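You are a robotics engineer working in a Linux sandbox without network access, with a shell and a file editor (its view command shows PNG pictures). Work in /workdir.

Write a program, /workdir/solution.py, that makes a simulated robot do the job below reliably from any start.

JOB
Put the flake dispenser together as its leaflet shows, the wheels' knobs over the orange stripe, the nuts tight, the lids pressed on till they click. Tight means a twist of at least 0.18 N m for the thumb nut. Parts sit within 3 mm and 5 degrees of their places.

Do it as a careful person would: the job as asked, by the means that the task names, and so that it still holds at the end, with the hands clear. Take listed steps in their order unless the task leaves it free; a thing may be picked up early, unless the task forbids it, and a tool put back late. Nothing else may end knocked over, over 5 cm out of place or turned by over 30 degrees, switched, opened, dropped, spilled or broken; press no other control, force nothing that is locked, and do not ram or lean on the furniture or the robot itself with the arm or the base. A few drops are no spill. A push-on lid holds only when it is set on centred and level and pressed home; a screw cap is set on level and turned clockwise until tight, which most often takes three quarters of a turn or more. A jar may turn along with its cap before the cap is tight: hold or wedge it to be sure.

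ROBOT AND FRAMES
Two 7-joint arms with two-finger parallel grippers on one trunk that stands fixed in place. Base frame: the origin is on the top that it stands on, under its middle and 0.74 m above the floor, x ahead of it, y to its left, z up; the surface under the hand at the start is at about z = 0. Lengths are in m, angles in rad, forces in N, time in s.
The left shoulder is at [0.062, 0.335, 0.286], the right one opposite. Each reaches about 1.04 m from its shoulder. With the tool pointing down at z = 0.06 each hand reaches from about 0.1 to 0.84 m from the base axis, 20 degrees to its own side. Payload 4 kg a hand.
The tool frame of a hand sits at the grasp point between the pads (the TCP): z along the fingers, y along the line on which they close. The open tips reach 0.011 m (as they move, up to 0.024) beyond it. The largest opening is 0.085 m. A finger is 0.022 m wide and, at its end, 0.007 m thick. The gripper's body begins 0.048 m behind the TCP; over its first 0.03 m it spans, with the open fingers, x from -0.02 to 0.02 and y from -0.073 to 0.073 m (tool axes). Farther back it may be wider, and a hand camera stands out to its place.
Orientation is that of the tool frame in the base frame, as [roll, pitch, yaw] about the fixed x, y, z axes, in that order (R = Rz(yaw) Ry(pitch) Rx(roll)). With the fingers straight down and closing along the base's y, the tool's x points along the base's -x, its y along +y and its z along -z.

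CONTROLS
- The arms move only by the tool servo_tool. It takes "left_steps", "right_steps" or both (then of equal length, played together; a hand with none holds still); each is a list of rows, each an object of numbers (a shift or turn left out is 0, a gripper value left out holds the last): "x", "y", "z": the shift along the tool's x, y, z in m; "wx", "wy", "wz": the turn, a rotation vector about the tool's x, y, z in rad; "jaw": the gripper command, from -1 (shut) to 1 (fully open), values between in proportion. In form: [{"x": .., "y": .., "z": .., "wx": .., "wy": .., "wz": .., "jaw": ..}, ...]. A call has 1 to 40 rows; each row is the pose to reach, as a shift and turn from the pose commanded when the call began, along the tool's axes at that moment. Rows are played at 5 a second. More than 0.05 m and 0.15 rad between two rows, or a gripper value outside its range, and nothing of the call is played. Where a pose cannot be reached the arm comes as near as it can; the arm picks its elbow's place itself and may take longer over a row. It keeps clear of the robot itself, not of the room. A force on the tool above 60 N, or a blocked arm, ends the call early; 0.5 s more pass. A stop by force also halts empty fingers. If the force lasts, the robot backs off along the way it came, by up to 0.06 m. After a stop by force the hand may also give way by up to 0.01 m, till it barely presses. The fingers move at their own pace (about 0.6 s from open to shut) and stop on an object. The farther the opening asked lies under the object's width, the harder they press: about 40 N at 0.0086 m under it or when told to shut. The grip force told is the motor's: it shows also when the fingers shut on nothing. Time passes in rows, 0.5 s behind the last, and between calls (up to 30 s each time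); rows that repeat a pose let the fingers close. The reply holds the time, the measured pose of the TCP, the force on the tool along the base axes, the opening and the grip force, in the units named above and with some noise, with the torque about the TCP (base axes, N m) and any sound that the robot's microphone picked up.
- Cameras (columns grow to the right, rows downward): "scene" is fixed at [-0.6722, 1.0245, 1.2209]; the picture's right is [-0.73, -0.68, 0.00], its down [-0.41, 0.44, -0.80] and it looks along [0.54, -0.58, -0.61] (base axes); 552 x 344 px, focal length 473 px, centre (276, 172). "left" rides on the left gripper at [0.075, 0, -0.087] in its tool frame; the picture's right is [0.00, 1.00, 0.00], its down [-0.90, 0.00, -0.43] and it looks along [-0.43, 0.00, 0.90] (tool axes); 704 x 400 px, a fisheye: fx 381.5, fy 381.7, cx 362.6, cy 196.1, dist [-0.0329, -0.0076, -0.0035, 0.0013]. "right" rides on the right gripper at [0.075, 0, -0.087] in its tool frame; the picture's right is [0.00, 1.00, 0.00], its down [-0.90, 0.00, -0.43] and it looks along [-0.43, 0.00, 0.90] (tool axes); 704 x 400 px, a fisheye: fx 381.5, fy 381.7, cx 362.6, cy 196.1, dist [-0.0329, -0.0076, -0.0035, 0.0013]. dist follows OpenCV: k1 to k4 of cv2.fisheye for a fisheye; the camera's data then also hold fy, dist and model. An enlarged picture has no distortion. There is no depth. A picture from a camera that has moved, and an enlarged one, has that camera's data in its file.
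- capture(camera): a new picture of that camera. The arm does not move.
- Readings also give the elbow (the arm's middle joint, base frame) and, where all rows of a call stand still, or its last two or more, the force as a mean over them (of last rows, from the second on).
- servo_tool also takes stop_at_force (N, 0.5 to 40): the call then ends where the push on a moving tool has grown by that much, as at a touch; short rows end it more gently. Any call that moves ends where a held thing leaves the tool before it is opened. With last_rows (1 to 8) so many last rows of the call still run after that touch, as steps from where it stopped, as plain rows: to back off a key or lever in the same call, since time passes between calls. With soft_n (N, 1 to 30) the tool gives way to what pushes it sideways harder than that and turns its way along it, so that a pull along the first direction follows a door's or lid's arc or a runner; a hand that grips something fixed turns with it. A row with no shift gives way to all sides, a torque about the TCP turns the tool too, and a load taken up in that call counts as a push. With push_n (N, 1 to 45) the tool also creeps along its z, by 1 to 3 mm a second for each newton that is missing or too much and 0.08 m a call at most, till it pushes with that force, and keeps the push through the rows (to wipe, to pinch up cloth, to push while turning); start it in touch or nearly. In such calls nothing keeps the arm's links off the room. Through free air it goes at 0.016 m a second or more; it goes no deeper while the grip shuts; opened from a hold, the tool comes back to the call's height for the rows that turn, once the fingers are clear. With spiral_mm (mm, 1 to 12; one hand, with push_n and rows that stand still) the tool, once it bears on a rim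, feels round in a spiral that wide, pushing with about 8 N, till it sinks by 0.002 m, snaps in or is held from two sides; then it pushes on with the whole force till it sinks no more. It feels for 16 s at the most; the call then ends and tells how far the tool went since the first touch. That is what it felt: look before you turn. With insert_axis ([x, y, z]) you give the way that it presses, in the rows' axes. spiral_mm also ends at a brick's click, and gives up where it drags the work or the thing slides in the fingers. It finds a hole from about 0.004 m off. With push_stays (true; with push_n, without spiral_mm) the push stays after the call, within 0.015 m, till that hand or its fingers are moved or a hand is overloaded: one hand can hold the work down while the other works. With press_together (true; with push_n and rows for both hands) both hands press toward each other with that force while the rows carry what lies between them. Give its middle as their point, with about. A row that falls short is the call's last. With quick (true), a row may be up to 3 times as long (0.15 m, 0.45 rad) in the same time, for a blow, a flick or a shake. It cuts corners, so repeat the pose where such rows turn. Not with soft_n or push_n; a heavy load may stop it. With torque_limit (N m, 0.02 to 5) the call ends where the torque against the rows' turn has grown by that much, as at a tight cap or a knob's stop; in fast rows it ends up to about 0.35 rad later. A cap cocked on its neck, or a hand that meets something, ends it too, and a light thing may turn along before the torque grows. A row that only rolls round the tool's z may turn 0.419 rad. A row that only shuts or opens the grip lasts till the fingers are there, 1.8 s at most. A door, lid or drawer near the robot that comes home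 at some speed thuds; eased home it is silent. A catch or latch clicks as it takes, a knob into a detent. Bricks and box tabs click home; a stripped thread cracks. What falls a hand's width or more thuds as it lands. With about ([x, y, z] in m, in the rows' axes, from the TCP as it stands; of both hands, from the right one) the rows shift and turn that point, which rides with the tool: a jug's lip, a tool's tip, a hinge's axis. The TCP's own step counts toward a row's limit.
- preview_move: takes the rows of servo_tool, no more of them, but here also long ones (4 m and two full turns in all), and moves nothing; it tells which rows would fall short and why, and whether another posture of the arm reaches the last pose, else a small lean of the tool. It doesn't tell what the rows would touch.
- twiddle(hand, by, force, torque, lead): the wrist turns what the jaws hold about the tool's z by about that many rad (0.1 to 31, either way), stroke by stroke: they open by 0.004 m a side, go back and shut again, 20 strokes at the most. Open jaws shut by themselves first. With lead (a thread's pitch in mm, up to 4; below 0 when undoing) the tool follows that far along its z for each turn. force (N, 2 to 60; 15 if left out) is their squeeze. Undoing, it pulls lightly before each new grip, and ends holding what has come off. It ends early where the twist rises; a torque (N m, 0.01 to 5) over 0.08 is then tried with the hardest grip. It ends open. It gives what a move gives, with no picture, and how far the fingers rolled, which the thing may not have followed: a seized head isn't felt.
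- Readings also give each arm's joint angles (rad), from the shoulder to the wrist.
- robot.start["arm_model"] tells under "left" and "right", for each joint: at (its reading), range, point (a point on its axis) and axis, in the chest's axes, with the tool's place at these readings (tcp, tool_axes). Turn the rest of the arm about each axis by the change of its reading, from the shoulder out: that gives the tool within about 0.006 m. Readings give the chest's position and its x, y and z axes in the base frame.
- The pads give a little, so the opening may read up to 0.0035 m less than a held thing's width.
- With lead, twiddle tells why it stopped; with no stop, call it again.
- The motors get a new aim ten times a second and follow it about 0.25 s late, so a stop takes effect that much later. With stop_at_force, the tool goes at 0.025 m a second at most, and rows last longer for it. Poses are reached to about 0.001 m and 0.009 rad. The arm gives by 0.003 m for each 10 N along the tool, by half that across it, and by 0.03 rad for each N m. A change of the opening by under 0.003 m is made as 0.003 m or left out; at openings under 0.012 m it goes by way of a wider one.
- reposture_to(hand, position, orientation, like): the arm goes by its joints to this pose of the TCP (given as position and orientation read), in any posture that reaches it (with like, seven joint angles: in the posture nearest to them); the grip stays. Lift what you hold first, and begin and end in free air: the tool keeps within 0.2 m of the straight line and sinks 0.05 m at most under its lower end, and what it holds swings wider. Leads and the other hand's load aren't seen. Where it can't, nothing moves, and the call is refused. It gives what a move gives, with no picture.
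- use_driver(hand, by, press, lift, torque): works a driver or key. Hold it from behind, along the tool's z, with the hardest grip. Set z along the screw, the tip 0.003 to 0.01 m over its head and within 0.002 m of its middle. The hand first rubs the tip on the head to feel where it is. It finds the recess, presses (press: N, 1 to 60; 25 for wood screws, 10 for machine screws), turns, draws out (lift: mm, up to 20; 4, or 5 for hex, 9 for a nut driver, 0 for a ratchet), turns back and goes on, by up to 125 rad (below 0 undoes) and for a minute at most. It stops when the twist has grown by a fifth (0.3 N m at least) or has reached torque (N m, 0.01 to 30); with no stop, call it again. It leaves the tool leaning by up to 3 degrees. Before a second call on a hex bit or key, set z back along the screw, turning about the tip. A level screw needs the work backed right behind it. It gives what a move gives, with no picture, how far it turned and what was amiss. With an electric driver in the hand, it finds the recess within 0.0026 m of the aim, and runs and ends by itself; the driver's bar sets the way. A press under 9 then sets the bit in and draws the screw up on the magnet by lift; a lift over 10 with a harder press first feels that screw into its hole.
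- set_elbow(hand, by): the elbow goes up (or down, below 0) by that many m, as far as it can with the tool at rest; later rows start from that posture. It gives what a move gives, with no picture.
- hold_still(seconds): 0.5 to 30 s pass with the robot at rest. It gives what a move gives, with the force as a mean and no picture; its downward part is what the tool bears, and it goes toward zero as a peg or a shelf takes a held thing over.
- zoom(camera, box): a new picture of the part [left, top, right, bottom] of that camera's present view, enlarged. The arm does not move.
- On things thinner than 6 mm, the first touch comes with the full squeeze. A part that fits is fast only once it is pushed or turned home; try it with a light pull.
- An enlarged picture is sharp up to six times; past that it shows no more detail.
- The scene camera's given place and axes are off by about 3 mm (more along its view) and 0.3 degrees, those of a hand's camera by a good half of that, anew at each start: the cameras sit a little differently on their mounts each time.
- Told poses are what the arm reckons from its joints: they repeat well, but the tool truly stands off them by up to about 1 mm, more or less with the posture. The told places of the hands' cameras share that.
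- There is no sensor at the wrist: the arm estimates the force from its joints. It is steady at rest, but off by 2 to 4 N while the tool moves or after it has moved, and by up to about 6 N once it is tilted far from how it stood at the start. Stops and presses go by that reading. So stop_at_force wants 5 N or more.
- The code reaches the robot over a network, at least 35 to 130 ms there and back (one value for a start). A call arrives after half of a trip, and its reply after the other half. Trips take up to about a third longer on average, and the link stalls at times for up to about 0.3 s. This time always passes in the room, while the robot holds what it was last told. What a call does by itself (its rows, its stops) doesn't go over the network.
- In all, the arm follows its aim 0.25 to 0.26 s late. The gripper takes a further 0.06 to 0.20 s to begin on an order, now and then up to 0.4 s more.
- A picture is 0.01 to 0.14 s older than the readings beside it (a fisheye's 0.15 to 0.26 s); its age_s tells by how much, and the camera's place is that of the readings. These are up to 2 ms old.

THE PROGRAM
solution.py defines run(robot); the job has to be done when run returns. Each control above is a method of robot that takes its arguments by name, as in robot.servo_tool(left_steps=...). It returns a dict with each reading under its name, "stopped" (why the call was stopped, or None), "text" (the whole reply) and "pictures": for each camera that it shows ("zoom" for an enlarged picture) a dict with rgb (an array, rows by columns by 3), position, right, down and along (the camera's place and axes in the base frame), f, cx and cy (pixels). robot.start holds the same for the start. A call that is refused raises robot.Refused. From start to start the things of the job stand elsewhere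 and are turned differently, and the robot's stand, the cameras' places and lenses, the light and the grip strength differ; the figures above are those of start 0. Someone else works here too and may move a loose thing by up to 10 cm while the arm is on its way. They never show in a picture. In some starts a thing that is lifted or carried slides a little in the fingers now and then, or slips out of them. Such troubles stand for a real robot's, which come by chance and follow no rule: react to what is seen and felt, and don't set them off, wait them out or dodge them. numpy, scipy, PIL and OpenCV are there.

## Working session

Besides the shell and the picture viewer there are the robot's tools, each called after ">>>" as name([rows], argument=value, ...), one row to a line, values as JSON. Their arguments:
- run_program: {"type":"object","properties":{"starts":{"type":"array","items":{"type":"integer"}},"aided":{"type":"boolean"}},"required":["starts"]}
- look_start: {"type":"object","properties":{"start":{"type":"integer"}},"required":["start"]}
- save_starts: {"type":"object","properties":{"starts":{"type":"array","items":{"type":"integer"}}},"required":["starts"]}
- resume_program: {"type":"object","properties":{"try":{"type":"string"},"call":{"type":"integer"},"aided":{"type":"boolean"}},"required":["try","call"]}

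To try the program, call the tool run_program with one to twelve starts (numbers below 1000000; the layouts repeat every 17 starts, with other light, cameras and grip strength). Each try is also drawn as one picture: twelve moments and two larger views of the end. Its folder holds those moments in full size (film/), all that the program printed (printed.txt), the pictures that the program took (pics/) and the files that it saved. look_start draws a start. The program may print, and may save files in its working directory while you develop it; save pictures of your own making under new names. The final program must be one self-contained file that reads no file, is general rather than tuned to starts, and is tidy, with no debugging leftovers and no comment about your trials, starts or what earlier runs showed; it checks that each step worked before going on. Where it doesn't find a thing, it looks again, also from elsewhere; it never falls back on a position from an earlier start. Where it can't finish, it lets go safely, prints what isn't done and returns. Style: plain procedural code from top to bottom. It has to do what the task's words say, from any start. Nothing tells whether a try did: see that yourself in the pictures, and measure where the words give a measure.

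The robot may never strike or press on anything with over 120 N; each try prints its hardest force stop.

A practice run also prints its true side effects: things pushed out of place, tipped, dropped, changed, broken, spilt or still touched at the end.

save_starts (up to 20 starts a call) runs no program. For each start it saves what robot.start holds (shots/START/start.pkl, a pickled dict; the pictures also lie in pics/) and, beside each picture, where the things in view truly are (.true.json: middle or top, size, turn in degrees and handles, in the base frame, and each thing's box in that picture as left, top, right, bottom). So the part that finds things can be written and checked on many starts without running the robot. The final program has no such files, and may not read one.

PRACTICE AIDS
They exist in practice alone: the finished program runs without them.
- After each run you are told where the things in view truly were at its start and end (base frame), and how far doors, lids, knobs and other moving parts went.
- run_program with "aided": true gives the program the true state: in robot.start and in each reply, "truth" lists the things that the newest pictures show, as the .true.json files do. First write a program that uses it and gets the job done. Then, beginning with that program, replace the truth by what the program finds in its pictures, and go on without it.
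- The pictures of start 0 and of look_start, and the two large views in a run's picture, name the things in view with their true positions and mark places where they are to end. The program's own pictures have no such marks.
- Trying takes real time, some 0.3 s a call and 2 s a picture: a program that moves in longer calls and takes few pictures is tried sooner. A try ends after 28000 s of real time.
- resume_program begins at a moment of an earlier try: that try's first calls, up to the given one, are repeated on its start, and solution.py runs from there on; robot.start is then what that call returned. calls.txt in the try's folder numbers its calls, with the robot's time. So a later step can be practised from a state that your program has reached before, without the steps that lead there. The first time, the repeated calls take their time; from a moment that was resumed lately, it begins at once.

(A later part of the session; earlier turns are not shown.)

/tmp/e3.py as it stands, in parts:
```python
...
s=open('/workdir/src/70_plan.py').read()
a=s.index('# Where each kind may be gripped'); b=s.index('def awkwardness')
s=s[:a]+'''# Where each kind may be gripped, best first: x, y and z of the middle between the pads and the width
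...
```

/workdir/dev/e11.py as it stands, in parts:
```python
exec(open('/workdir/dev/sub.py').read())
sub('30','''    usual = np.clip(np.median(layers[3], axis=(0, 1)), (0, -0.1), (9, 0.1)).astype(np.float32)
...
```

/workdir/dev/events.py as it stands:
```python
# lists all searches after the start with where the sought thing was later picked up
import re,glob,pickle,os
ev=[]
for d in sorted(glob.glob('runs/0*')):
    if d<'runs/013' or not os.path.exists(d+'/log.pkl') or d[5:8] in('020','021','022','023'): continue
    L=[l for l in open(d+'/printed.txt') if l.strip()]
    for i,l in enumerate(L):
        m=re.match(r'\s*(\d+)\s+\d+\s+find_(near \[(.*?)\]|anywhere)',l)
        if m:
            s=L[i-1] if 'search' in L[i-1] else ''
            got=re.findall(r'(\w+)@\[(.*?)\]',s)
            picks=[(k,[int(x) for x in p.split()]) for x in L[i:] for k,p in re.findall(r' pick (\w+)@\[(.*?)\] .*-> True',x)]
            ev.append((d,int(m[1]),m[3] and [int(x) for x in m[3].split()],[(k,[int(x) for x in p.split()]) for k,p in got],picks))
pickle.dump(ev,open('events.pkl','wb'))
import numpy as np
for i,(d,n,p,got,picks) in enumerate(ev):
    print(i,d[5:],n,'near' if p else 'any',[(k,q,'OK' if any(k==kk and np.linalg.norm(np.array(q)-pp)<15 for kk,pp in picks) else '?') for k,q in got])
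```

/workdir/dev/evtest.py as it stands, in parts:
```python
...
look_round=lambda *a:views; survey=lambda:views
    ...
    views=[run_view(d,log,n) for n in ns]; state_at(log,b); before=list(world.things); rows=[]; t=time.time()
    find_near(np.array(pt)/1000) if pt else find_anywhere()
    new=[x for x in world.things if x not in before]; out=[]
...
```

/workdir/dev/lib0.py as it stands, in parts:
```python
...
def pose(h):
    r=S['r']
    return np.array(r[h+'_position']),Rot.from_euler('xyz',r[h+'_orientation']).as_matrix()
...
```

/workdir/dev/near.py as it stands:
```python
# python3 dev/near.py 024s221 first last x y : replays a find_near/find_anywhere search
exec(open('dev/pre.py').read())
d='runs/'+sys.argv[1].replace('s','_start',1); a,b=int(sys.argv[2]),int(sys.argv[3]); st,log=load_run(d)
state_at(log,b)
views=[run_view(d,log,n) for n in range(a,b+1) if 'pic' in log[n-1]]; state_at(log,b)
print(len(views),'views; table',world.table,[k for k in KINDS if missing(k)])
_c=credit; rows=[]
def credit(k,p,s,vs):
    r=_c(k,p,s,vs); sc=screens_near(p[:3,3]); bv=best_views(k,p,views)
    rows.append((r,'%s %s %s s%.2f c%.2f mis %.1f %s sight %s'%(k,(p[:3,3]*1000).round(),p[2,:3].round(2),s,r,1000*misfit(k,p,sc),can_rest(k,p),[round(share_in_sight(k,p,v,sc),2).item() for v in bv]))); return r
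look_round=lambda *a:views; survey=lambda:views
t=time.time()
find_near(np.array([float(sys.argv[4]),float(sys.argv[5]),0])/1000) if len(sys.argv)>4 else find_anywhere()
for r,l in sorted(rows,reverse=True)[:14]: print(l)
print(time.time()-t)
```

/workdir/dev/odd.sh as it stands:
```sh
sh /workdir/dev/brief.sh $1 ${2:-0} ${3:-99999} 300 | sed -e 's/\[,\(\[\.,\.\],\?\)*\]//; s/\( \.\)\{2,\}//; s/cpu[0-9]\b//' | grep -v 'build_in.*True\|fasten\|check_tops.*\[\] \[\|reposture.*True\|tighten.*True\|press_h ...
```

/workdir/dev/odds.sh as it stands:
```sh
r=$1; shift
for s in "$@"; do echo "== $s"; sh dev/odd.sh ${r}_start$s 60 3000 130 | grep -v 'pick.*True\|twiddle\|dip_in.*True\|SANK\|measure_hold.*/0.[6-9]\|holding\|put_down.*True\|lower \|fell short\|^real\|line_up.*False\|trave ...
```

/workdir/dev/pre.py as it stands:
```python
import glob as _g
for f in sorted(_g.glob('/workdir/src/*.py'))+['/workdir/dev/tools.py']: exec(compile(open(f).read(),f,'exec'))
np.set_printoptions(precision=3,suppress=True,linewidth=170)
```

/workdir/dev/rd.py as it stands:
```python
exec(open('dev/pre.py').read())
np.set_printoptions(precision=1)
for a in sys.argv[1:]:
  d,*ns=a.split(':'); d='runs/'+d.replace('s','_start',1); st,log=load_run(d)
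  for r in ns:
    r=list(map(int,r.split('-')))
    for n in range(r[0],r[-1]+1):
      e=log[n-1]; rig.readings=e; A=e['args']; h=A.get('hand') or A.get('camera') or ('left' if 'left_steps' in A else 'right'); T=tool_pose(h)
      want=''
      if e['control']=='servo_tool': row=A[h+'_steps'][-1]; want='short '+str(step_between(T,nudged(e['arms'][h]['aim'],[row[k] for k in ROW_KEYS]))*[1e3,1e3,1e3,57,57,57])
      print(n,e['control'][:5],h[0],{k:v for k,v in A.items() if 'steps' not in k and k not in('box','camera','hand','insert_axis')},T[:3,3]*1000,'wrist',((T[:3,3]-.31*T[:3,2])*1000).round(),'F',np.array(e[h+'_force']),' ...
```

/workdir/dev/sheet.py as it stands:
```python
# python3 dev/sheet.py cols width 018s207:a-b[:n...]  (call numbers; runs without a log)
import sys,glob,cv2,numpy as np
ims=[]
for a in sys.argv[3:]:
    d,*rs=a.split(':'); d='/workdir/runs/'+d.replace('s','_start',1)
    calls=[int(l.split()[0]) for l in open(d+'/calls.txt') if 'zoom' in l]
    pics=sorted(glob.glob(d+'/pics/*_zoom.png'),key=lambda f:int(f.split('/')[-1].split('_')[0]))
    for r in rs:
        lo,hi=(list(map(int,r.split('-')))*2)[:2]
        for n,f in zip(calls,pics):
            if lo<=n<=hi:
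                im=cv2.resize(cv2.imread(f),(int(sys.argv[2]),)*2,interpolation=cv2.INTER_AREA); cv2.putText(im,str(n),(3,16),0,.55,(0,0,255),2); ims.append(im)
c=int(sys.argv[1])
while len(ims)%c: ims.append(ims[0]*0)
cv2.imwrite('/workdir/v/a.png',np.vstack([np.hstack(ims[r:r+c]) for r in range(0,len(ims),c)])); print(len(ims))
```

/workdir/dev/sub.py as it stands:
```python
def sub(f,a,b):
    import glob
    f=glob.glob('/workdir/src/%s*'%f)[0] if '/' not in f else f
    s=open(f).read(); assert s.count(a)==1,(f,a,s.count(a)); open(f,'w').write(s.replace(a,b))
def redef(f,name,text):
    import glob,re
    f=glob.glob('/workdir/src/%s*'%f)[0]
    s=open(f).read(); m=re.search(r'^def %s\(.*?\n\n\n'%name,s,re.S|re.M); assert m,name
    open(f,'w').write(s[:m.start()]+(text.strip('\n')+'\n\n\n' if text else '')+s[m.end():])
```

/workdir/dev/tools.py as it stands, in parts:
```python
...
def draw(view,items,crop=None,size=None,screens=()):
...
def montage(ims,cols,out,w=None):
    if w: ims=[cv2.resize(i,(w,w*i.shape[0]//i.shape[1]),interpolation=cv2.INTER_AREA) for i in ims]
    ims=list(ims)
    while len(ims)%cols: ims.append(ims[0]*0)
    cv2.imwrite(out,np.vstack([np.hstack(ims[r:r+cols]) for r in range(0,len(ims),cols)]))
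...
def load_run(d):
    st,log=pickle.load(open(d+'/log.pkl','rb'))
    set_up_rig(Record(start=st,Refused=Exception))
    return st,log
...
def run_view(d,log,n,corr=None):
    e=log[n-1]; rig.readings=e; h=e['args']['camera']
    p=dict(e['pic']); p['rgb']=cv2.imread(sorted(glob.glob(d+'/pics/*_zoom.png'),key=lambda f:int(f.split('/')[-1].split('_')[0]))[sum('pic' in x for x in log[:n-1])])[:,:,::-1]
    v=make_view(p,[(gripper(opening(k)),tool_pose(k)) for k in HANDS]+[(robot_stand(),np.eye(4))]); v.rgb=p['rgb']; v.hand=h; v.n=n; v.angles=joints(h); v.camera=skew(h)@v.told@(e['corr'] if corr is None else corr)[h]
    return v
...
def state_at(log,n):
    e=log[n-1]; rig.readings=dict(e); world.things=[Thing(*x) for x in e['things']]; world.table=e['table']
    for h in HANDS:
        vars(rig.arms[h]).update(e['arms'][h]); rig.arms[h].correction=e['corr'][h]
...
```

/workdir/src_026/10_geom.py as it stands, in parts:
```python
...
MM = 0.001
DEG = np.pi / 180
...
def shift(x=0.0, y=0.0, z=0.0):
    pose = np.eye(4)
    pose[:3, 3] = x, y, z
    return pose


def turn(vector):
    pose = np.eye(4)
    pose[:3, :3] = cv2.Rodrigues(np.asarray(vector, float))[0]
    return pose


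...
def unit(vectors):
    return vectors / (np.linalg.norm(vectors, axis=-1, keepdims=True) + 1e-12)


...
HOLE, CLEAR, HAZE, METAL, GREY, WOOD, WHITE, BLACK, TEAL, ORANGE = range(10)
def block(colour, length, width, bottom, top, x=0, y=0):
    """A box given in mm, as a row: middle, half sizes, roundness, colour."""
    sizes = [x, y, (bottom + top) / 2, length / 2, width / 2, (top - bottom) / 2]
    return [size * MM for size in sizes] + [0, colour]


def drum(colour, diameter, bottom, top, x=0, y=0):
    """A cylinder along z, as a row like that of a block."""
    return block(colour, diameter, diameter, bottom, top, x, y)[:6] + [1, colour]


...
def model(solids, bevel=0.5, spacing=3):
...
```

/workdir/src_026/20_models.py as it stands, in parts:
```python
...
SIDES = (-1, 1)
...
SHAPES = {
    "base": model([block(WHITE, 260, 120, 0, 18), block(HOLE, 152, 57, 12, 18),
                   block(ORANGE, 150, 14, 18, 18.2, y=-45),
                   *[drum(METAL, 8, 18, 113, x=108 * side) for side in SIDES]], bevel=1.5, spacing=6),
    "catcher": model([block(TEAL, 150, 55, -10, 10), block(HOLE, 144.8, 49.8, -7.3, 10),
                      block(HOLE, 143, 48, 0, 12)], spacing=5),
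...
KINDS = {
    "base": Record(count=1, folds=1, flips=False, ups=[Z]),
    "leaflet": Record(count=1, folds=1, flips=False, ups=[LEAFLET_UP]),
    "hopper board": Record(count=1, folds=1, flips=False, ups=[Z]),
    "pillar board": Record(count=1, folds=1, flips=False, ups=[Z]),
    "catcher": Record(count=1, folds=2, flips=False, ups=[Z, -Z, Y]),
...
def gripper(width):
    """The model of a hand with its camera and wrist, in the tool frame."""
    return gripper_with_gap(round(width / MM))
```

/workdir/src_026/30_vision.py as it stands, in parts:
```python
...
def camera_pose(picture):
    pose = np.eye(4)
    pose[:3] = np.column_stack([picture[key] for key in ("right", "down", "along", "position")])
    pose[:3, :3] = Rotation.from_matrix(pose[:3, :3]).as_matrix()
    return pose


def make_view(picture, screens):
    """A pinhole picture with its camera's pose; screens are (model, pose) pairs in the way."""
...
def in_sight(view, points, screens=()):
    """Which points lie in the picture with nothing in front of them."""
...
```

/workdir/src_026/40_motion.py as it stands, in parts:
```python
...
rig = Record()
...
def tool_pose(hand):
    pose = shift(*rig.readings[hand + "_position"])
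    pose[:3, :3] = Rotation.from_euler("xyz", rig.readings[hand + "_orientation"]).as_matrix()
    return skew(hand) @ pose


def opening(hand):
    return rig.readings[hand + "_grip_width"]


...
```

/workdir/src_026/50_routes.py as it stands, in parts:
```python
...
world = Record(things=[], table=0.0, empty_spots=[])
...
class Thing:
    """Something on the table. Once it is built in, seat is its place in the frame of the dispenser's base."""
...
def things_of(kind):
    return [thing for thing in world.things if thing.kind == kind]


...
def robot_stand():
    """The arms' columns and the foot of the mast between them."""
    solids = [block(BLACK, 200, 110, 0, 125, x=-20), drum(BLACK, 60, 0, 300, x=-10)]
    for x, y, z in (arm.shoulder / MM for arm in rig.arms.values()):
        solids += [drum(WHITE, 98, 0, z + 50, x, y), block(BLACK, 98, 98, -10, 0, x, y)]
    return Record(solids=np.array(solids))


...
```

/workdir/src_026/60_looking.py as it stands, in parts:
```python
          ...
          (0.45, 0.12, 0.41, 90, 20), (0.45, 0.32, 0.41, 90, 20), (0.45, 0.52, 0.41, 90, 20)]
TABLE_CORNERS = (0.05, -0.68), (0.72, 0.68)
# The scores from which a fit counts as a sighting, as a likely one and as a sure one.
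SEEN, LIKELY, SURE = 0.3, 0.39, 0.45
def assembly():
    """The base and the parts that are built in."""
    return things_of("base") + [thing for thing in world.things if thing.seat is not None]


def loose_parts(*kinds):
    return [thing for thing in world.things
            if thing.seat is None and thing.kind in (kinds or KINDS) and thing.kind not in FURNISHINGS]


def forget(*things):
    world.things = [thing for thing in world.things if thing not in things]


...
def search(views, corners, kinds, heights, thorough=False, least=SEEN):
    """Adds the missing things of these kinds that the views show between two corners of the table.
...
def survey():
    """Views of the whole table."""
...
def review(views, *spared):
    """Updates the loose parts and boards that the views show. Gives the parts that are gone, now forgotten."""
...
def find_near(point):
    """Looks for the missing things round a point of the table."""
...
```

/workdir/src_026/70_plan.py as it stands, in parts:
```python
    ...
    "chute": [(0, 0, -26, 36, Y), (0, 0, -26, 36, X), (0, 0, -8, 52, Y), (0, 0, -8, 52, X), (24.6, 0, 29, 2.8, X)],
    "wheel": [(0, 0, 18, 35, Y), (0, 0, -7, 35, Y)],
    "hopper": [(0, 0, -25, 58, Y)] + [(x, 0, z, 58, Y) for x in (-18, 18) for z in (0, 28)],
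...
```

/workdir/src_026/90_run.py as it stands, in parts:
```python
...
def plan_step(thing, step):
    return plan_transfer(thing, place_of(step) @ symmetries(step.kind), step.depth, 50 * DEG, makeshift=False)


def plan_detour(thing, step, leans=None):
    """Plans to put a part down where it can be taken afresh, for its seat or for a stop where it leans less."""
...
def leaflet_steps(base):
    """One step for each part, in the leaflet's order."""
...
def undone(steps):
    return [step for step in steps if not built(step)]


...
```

```bash
cd /workdir; sh dev/odds.sh 026 270 | head -24;  sh dev/odds.sh 026 258 259 260 261 262 263 264
```

```text
== 270
 447 1397 search [] 
 447 1397 find_near [241 -266 124] cpu10
 447 1397 pick wheel@[282 -268 22] plan(left c8 t0/0 w31/51) -> False w 40.1 cpu11
 479 1493 sink left wheel+45 -> True [0.2 -0.2 1.8 4.2 0.8 0.2] 
 541 1630 search [] cpu24
 541 1630 find_anywhere cpu27
 595 1773 search [] cpu21
 595 1773 find_anywhere cpu24
 651 1915 search [] cpu25
 651 1915 find_anywhere cpu28
 706 2059 search [] cpu20
 706 2059 find_anywhere cpu23
 761 2198 search [] cpu23
 761 2198 find_anywhere cpu26
 817 2345 search [] cpu23
 817 2345 find_anywhere cpu26
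 872 2486 search [] cpu23
 872 2486 find_anywhere cpu26
 927 2628 search [] cpu25
 927 2628 find_anywhere cpu27
 983 2772 search [] cpu19
 983 2772 find_anywhere cpu22
1039 2912 search [] cpu21
== 258
 75 197 # the held thing left the tool
 83 211 search [catcher@[388 254 14]] cpu26
 83 211 find_near [386 254 117] cpu27
 83 211 pick catcher@[387 254 14] plan(left c8 t0/0 w55/75) -> False w 64.0 cpu27
 211 513 sink left plate+0 -> True [-5. 5.2 -0.9 -0. -1. -2.3] 
 563 1681 # heard: thud | the held thing left the tool
 570 1692 search [lid@[461 -258 30]] cpu16
 570 1692 find_near [462 -242 180] cpu16
 577 1721 look_at_seat right lid+45 sc 0.56/0.56 
== 259
 275 809 give_up nut@[292 277 17] 
 288 847 search [nut@[339 211 14]] cpu15
 288 847 find_near [292 277 17] cpu15
 288 847 pick nut@[292 277 18] plan(right c5 t0/0 w28/48) -> False w 48.8 cpu16
== 260
 389 1259 route right 
 391 1277 route right 
 391 1277 put_down right . -> False cpu12
 398 1298 set_aside right 
 476 1487 look_at_seat right wheel-45 -> wheel@[357 43 118] [0. 0.7 1.3 0.6 -2.1 -0. ] sc 0.76/0.76 
 667 1900 track_assembly -> False [0. 0. 0. -0. 0. -0.] sc 0.39/0.39 
 673 1914 search [base@[373 1 -2]] 
 673 1914 find_assembly -> True 
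== 261
 497 1526 sink left wheel-45 -> True [0.2 0.3 2.6 0.6 0.3 0.1] 
== 262
 197 480 sink left plate+0 -> True [-0.3 -0.4 2.5 0.5 -1.3 0.2] 
== 263
 72 199 give_up catcher@[320 277 12] 
 83 233 search [catcher@[311 238 13]] cpu27
 83 233 find_near [320 277 12] cpu28
 83 233 pick catcher@[319 278 13] plan(right c8 t0/0 w55/75) -> False w 75.1 cpu28
 303 931 # heard: thud | stopped in row 12 (right hand): the held thing left the tool
 310 943 search [nut@[360 140 16]] cpu16
 310 943 find_near [330 84 149] cpu16
 316 972 look_at_seat right nut-108 sc 0.07/0.16 
 749 2134 sink right lid-45 -> False [0.8 0.8 2.5 -1. -5.6 0.1] 
 765 2156 sink right lid-45 -> False [1.1 -0.3 1.8 -0.8 -6.3 -0.4] 
== 264
 514 1539 still_there hopper@[576 -446 23] right -> False [0.3 0. -0. ] sc 0.11/0.11 
 514 1539 give_up hopper@[576 -446 23] 
 521 1555 search [hopper@[532 -493 23]] cpu32
 521 1555 find_near [576 -446 23] cpu33
 521 1555 pick hopper@[576 -446 23] plan(right c15 t30/60 w59/79) -> False w 79.2 cpu33
```

```bash
cd /workdir && awk '$1+0>=420 && $1+0<=450' runs/026_start270/printed.txt | cut -c1-150; python3 dev/rd.py 026s270:436-441 | cut -c1-120; python3 dev/sheet.py 6 300 026s270:490-541
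```

```text
 427 1345 inspect wheel@[ 281 -268   21] left -> True [ 0.8  0.   0.8  0.   0.1 -0.2] tilt 90 
 431 1358  still_there wheel@[ 282 -268   22] left -> True [0.1 0.2 0.1] sc 0.70/0.70 
 445 1393       # set_elbow right hand out of reach, approached as far as the arm can: row 1
 447 1397    search  -> None [] cpu9
 447 1397   find_near [ 241 -266  124] -> None  cpu10
 447 1397  holding left -> False  cpu10
 447 1397 pick wheel@[ 282 -268   22] plan(left c8 t0/0 w31/51) -> False w 40.1 cpu11
 448 1411     # set_elbow right hand out of reach, approached as far as the arm can: row 1
436 servo l {} [ 240.7 -266.1  183.3] wrist [ 241. -265.  493.] F [ 1.7 -1.8 -1.5] w40.1 short [ 0.  -0.3 -0.5  0.1  0. 
437 servo l {} [466.5 -40.5 211.9] wrist [467. -40. 522.] F [ 1.7 -0.3 -1.9] w40.1 short [ 0.  -0.2  0.1 -0.   0.  -0. ]
438 servo l {} [496.8 309.  240.2] wrist [496. 310. 550.] F [ 2.  -2.5 -1.8] w40.1 short [ 0.8 -0.1  0.2  0.2 -0.1  0. ]
439 servo l {} [259.4 534.3 279.2] wrist [258. 534. 589.] F [ 2.1 -2.4 -1.4] w40.1 short [ 0.6 -0.4  0.5  0.  -0.2 -0. ]
440 servo l {} [210.1 539.3 286.6] wrist [210. 539. 597.] F [ 2.7 -1.3 -0.2] w40.1 short [-0.1 -0.7  0.9 -0.1 -0.1 -0.2]
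441 servo r {} [ 248.1 -406.4  269.1] wrist [ 165. -454.  564.] F [-0.3  2.3  0.7] w61.2 short [ 0.5  0.6  0.1  0.1  0. 
18
```

View /workdir/v/a.png

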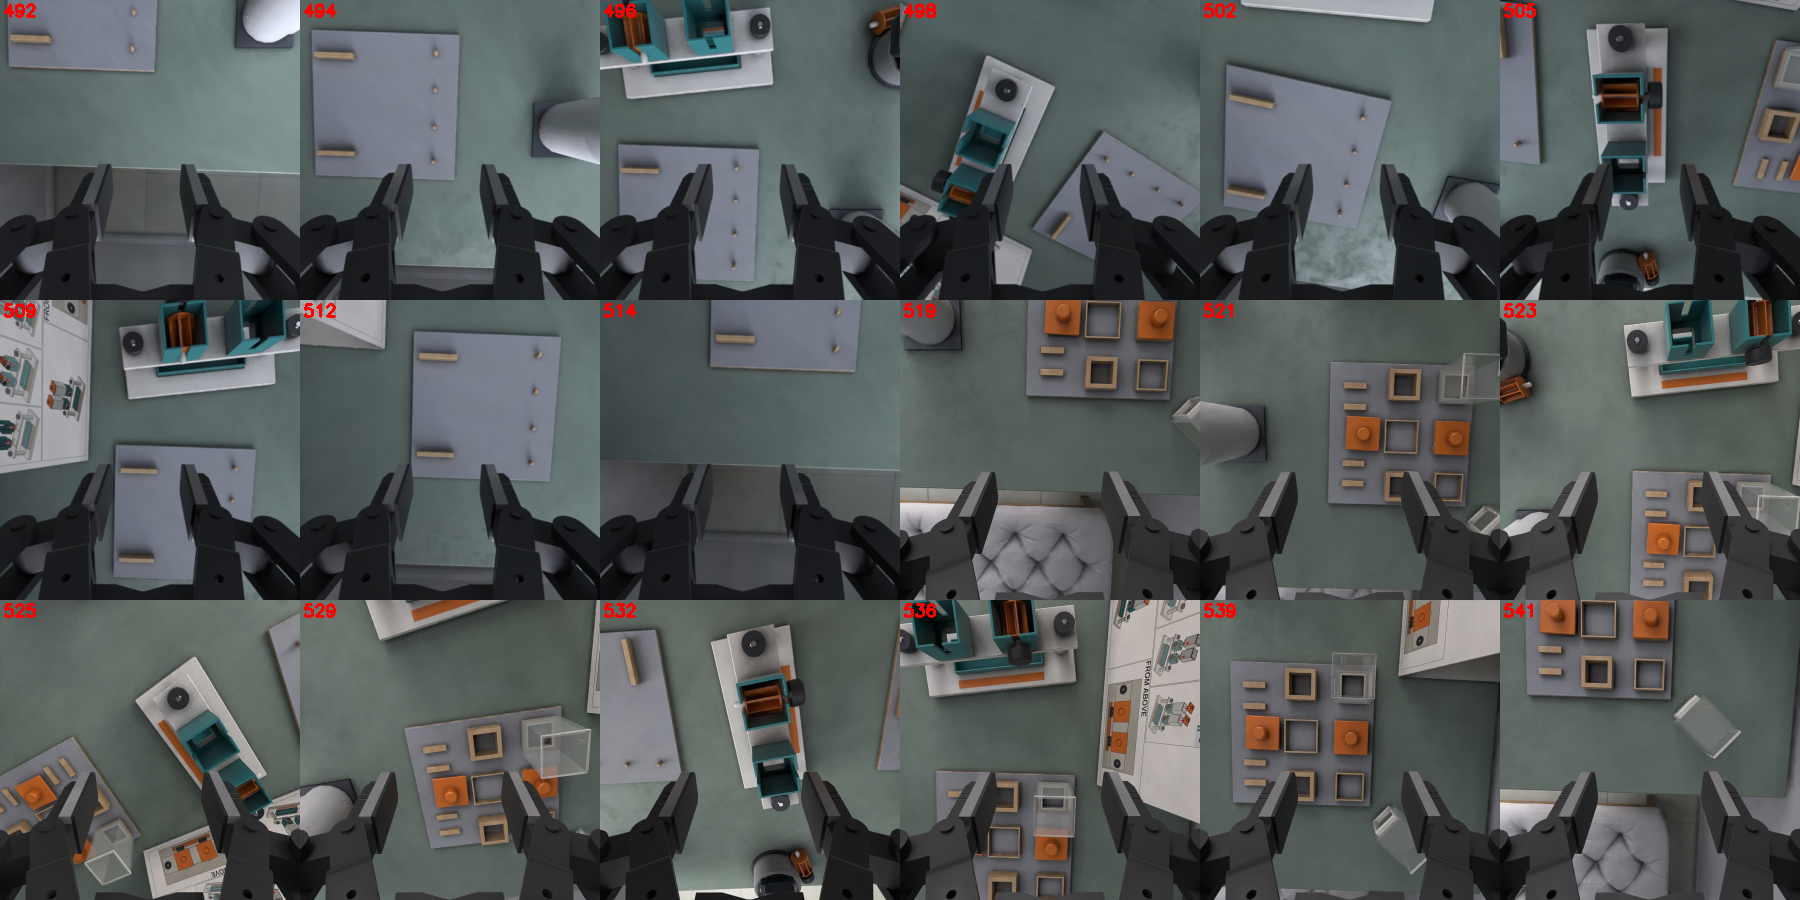

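```bash
cd /workdir; cat > /tmp/t.py <<'E'
exec(open('dev/pre.py').read())
ims=[]
M=model([drum(BLACK,112,-8,0,x=0),drum(WHITE,96,0,60,x=0),drum(BLACK,60,60,300,x=0)],spacing=6)
for d,ns in (('runs/026_start270',(496,505,523,532)),('runs/024_start221',(564,568))):
    st,log=load_run(d)
    for n in ns:
        state_at(log,n); v=run_view(d,log,n); v.screens=[]; ims.append(draw(v,[(M,np.eye(4))],crop=((0,0,.05),.14),size=440)); print(n,v.camera[:3,3],world.table)
sc=cv2.imread('start0/pics/000_scene.png'); ims+= [cv2.resize(sc[:,60:404],(440,440)),cv2.resize(sc[:,200:544],(440,440))]
montage(ims,4,'v/a.png')
E
python3 /tmp/t.py
```

```text
496 [0.269 0.122 0.411] -0.005105645392434426
505 [ 0.449 -0.021  0.382] -0.005105645392434426
523 [ 0.271 -0.119  0.413] -0.005105645392434426
532 [0.45  0.019 0.382] -0.005105645392434426
564 [ 0.321 -0.021  0.396] -0.009436829660272176
568 [0.195 0.052 0.395] -0.009436829660272176
```

View /workdir/v/a.png

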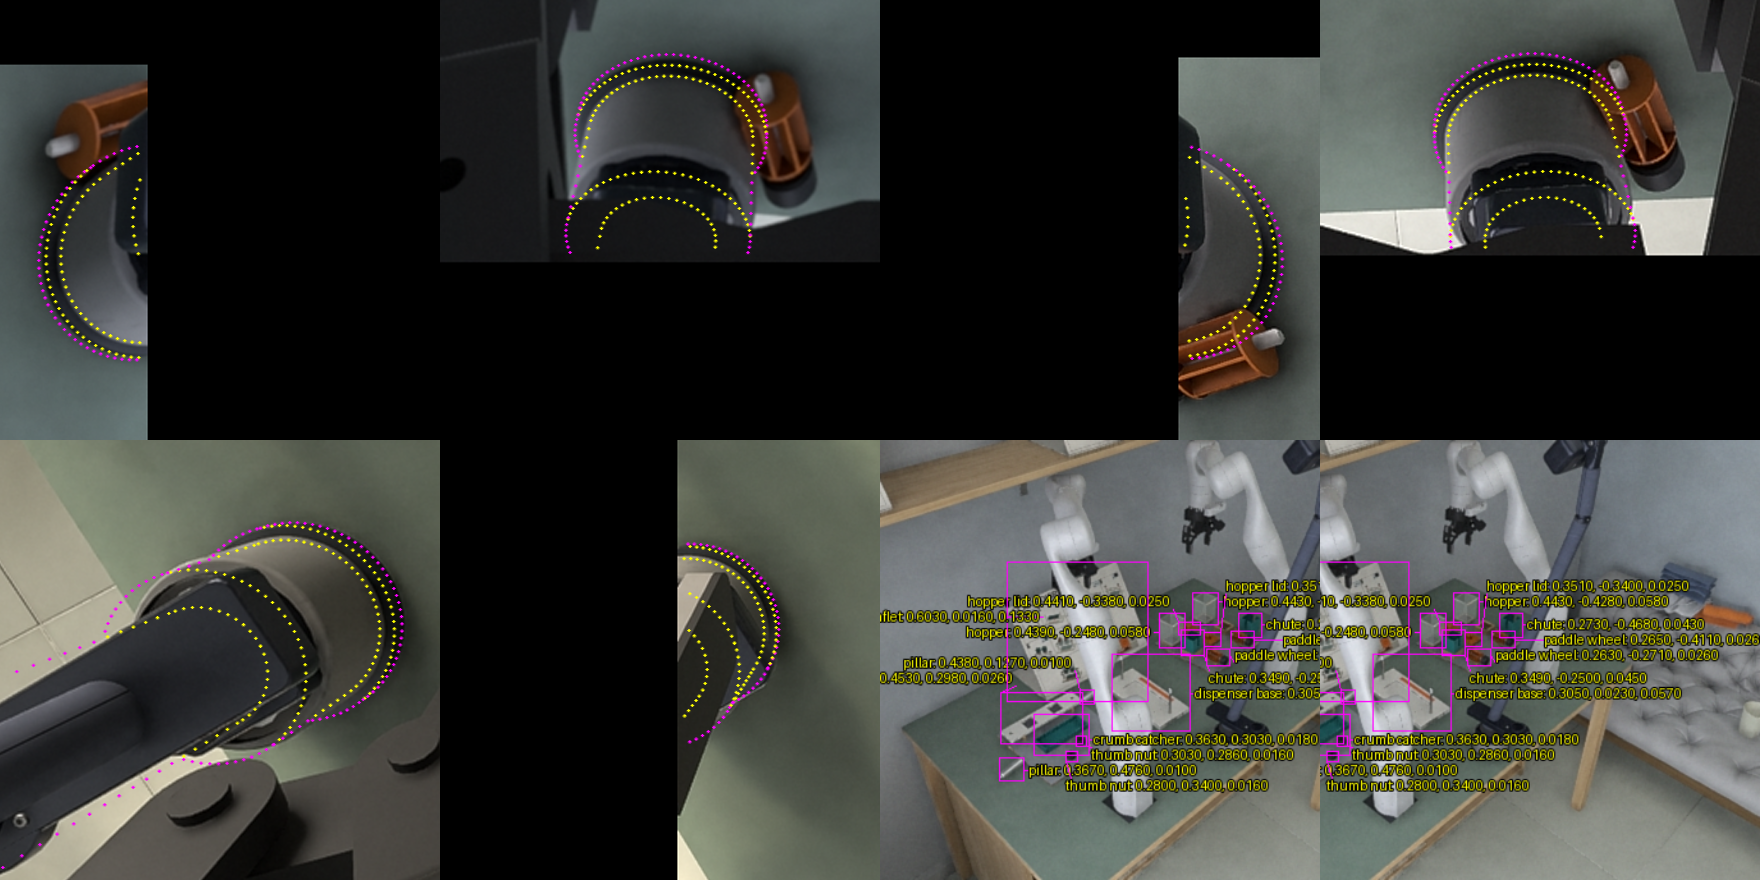

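```bash
cd /workdir && cat > /tmp/t.py <<'E'
exec(open('dev/pre.py').read())
C=[]
for d in ('runs/025_start250','runs/024_start249','runs/025_start253','runs/026_start263'):
    st,log=load_run(d)
    for n,e in enumerate(log,1):
        if 'pic' in e and e['things']:
            p=e['pic']; cam=camera_pose(p); v=Record(camera=cam,focal=p['f'],centre=np.array([p['cx'],p['cy']]),size=2*np.array([p['cx'],p['cy']]))
            rig.readings=e; h=e['args']['camera']; v.screens=[(gripper(opening(h)),tool_pose(h))]
            if in_sight(v,np.array([[.05,0,.1],[-.05,0,.15],[0,0,0],[-.1,0,.2]])).all(): C.append((d,n,cam[:3,3]))
print(len(C)); sel=[C[0]]
while len(sel)<7: sel.append(max(C,key=lambda c:min(np.linalg.norm(unit(c[2]-.1*Z)-unit(s[2]-.1*Z)) for s in sel)))
V=[]
for d,n,c in sel:
    st,log=load_run(d); state_at(log,n); v=run_view(d,log,n); v.screens=[]; V.append(v); print(d,n,c)
p=pickle.load(open('shots/3/start.pkl','rb'))['pictures']['scene']; v=make_view(p,[]); v.rgb=p['rgb']; V.append(v)
pickle.dump([vars(v) for v in V],open('/tmp/V.pkl','wb'))
E
python3 /tmp/t.py; cat > /tmp/t2.py <<'E'
exec(open('dev/pre.py').read())
V=[Record(**v) for v in pickle.load(open('/tmp/V.pkl','rb'))]
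M=model([drum(BLACK,112,-8,0),drum(WHITE,96,0,50),block(BLACK,160,60,50,90,x=-40),drum(BLACK,50,90,300,x=-100)],spacing=8)
montage([draw(v,[(M,np.eye(4))],crop=((-.04,0,.12),.2),size=440) for v in V],4,'v/a.png')
E
python3 /tmp/t2.py
```

```text
5
runs/025_start250 304 [0.034 0.072 0.328]
runs/026_start263 770 [ 0.445 -0.03   0.34 ]
runs/025_start253 883 [ 0.256 -0.086  0.384]
runs/026_start263 754 [ 0.436 -0.03   0.352]
runs/025_start250 322 [0.033 0.072 0.327]
runs/025_start250 304 [0.034 0.072 0.328]
runs/025_start250 304 [0.034 0.072 0.328]
```

View /workdir/v/a.png

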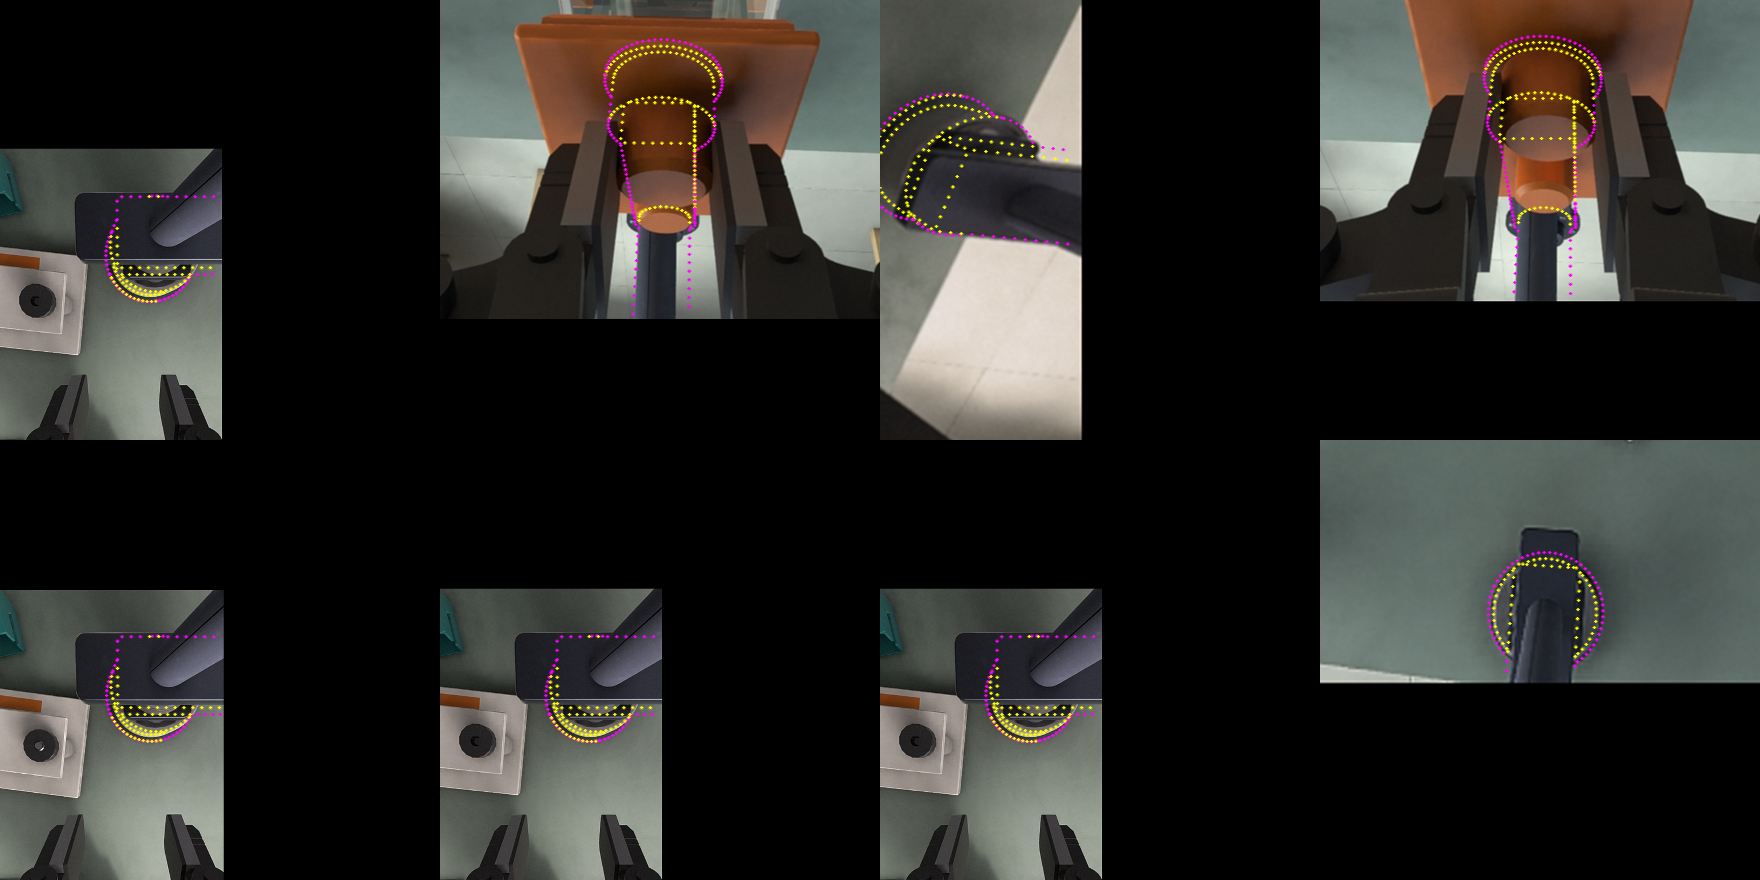

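```bash
cd /workdir && python3 - <<'E'
exec(open('dev/sub.py').read())
sub('50','''    """The arms' columns and the foot of the mast between them."""
    solids = [block(BLACK, 200, 110, 0, 125, x=-20), drum(BLACK, 60, 0, 300, x=-10)]
''','''    """The arms' columns and the mast that leans back between them."""
    solids = [drum(WHITE, 100, -10, 55), block(BLACK, 200, 70, 50, 110, x=-20),
              block(BLACK, 200, 50, 110, 180, x=-100), block(BLACK, 200, 50, 180, 400, x=-150)]
''')
sub('70','"wheel": [(0, 0, 18, 35, Y), (0, 0, -7, 35, Y)],','"wheel": [(0, 0, 18, 35, Y), (0, 0, -7, 35, Y), (0, 0, 39.5, 8, Y)],')
sub('60','TABLE_CORNERS = (0.05, -0.68), (0.72, 0.68)','TABLE_CORNERS = (-0.07, -0.72), (0.74, 0.72)')
E
cat > dev/cover.py <<'E'
exec(open('dev/pre.py').read())
d='runs/026_start270'; st,log=load_run(d); state_at(log,541)
views=[run_view(d,log,n) for n in range(490,542) if 'pic' in log[n-1]]; state_at(log,541)
ys=np.arange(.7,-.71,-.04); sc=[(SHAPES[t.kind],t.pose) for t in world.things if 'board' not in t.kind]
for x in np.arange(.74,-.07,-.04):
    P=np.c_[ys*0+x,ys,ys*0+.015]; c=sum(in_sight(v,P,sc).astype(int) for v in views); print('%5.2f'%x,''.join('.' if k==0 else str(min(k,9)) for k in c))
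E
python3 dev/cover.py; python3 dev/near.py 026s270 490 541 | head -5
```

```text
 0.74 ....................................
 0.70 .1111122211231.........1122222211111
 0.66 .1111122211331.........111222211111.
 0.62 ..111112222231.........11232211111..
 0.58 ..111112212233..........223311111...
 0.54 ...111123233342222224556445453222321
 0.50 123333456546665444447887657654333321
 0.46 12333345654678865.37788754.653333321
 0.42 113333355545788641377887644553333311
 0.38 ...222224424488772.67886546654443211
 0.34 1.1344346644478773377886546654454211
 0.30 11344447776689977.26789766.774444311
 0.26 123444567767888773266788765765444321
 0.22 123444566657788765464578765665444321
 0.18 .11211222334555557554345432444433212
 0.14 ..1111122223445446564344321211121...
 0.10 .11111222.2344533444234422.2211111..
 0.06 .11111221..33343222421222..1211111..
 0.02 .11111221..223322..321222..12211111.
-0.02 .............1111..11...............
-0.06 ...............11..111..............
18 views; table -0.005105645392434426 ['wheel']
wheel [ 37. -55.  12.] [ 1.  0. -0.] s0.47 c0.47 mis 0.5 True sight [0.97, 0.8, 0.67]
wheel [ 372. -433.   15.] [1. 0. 0.] s0.16 c0.10 mis 3.6 True sight [0.73, 0.7, 0.63, 0.57]
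wheel [ 49. -52.  11.] [1.   0.   0.06] s0.23 c0.04 mis 1000.0 True sight [1.0, 1.0, 0.8]
wheel [396. -29.   4.] [1. 0. 0.] s0.27 c0.02 mis 8.6 False sight [0.33, 0.1, 0.43, 0.37]
```

```bash
cd /workdir && python3 - <<'E'
exec(open('dev/sub.py').read())
redef('60','find_anywhere','''
def find_anywhere(kind):
    """Looks over the whole table again, and then into its nooks, till a loose part of this kind is found."""
    views = survey()
    review(views)
    search(views, TABLE_CORNERS, KINDS, (-MM, 24 * MM), thorough=True, least=SURE)
    for side, (x, y) in product(SIDES, NOOKS):
        if not loose_parts(kind):
            find_near(np.array([x, side * y]))
    if not loose_parts(kind):
        find_near(assembly()[0].pose[:3, 3])
        search(views, TABLE_CORNERS, [kind], (-MM, 24 * MM), thorough=True)
''')
sub('60','TABLE_CORNERS = (-0.07, -0.72), (0.74, 0.72)\n','''TABLE_CORNERS = (-0.07, -0.72), (0.74, 0.72)
# Places on the left, and likewise on the right, of which the survey shows little.
NOOKS = [(0.04, 0.16), (0.08, 0.55), (0.6, 0.55), (0.6, 0.25)]
''')
sub('90','find_anywhere()','find_anywhere(step.kind)')
E
sed -i 's/find_anywhere()/find_anywhere(next(k for k in KINDS if missing(k)))/' dev/near.py dev/evtest.py
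cat > /tmp/t.py <<'E'
exec(open('dev/pre.py').read())
d='runs/026_start270'; st,log=load_run(d); state_at(log,541)
travel=lambda h,p:(P.append(p),True)[1]; photograph=lambda h,a:h
for pt in [(.04,.16),(.08,.55),(.6,.55),(.6,.25),(.6,-.25)]:
    P=[]; print(pt,look_round(np.r_[pt,world.table],.2,.38),[(p@rig.arms['left'].mount)[:3,3].round(2).tolist() for p in P])
for pt in [(.03,-.06),(-.03,-.15),(.06,.42),(0,.5),(.13,.33),(0.06,.26),(.68,.55),(.68,.25)]:
    P=[]; print(pt,look_round(np.r_[pt,.012],.1,.22),[(p@rig.arms['left'].mount)[:3,3].round(2).tolist() for p in P])
step=undone(leaflet_steps(things_of('base')[0]))[0]
for x,y,yaw in [(24,-59,17),(24,-62,17),(24,-62,197),(66,0,90),(47,47,135),(130,-335,90),(62,-267,0),(62,-403,0),(0,-180,90),(0,-520,90),(680,-400,90)]:
    th=Thing('wheel',shift(x*MM,y*MM,world.table+.0175)@turn(Z*yaw*DEG)@turn(Y*np.pi/2)); world.things.append(th); t=time.time()
    p=plan_step(th,step) or plan_detour(th,step); forget(th); print(x,y,yaw,p and (p.hand,round(p.cost),p.width,p.source.pose[:3,2].round(2)),round(time.time()-t))
E
python3 /tmp/t.py | tr -d "',"
```

```text
(0.04 0.16) [left left] [[0.04 0.0 0.36] [0.17 0.18 0.37]]
(0.08 0.55) [left left] [[0.18 0.47 0.37] [0.16 0.69 0.36]]
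(0.6 0.55) [left left left] [[0.65 0.43 0.37] [0.74 0.63 0.36] [0.52 0.65 0.37]]
(0.6 0.25) [left left left] [[0.48 0.2 0.37] [0.68 0.11 0.36] [0.7 0.33 0.37]]
(0.6 -0.25) [right right] [[0.65 -0.37 0.38] [0.52 -0.15 0.38]]
(0.03 -0.06) [left left left] [[-0.05 -0.16 0.39] [0.17 -0.14 0.37] [0.08 0.06 0.39]]
(-0.03 -0.15) [left left] [[-0.08 -0.23 0.22] [0.04 -0.18 0.23]]
(0.06 0.42) [left left left] [[0.2 0.48 0.47] [-0.04 0.59 0.45] [-0.06 0.32 0.47]]
(0 0.5) [left left] [[0.05 0.57 0.27] [-0.09 0.55 0.26]]
(0.13 0.33) [left left left] [[0.11 0.19 0.43] [0.31 0.33 0.41] [0.11 0.47 0.43]]
(0.06 0.26) [left left left] [[-0.06 0.36 0.47] [-0.04 0.09 0.45] [0.2 0.2 0.47]]
(0.68 0.55) [left left] [[0.67 0.48 0.23] [0.67 0.62 0.23]]
(0.68 0.25) [left left] [[0.63 0.19 0.23] [0.71 0.32 0.23]]
24 -59 17 None 4
24 -62 17 None 2
24 -62 197 (left 18 np.float64(0.008) array([ 0.17  0.31 -0.93])) 1
66 0 90 None 2
47 47 135 (right 15 np.float64(0.008) array([-0.18 -0.18 -0.97])) 1
130 -335 90 (right 27 np.float64(0.031) array([ 0.    0.71 -0.71])) 0
62 -267 0 (right 19 np.float64(0.008) array([-0.   -0.71 -0.71])) 1
62 -403 0 (right 19 np.float64(0.008) array([-0.    0.71 -0.71])) 1
0 -180 90 (left 9 np.float64(0.035) array([ 0.26 -0.   -0.97])) 1
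0 -520 90 (right 9 np.float64(0.031) array([ 0.26 -0.   -0.97])) 0
680 -400 90 (right 25 np.float64(0.008) array([ 0.25 -0.26 -0.93])) 1
```

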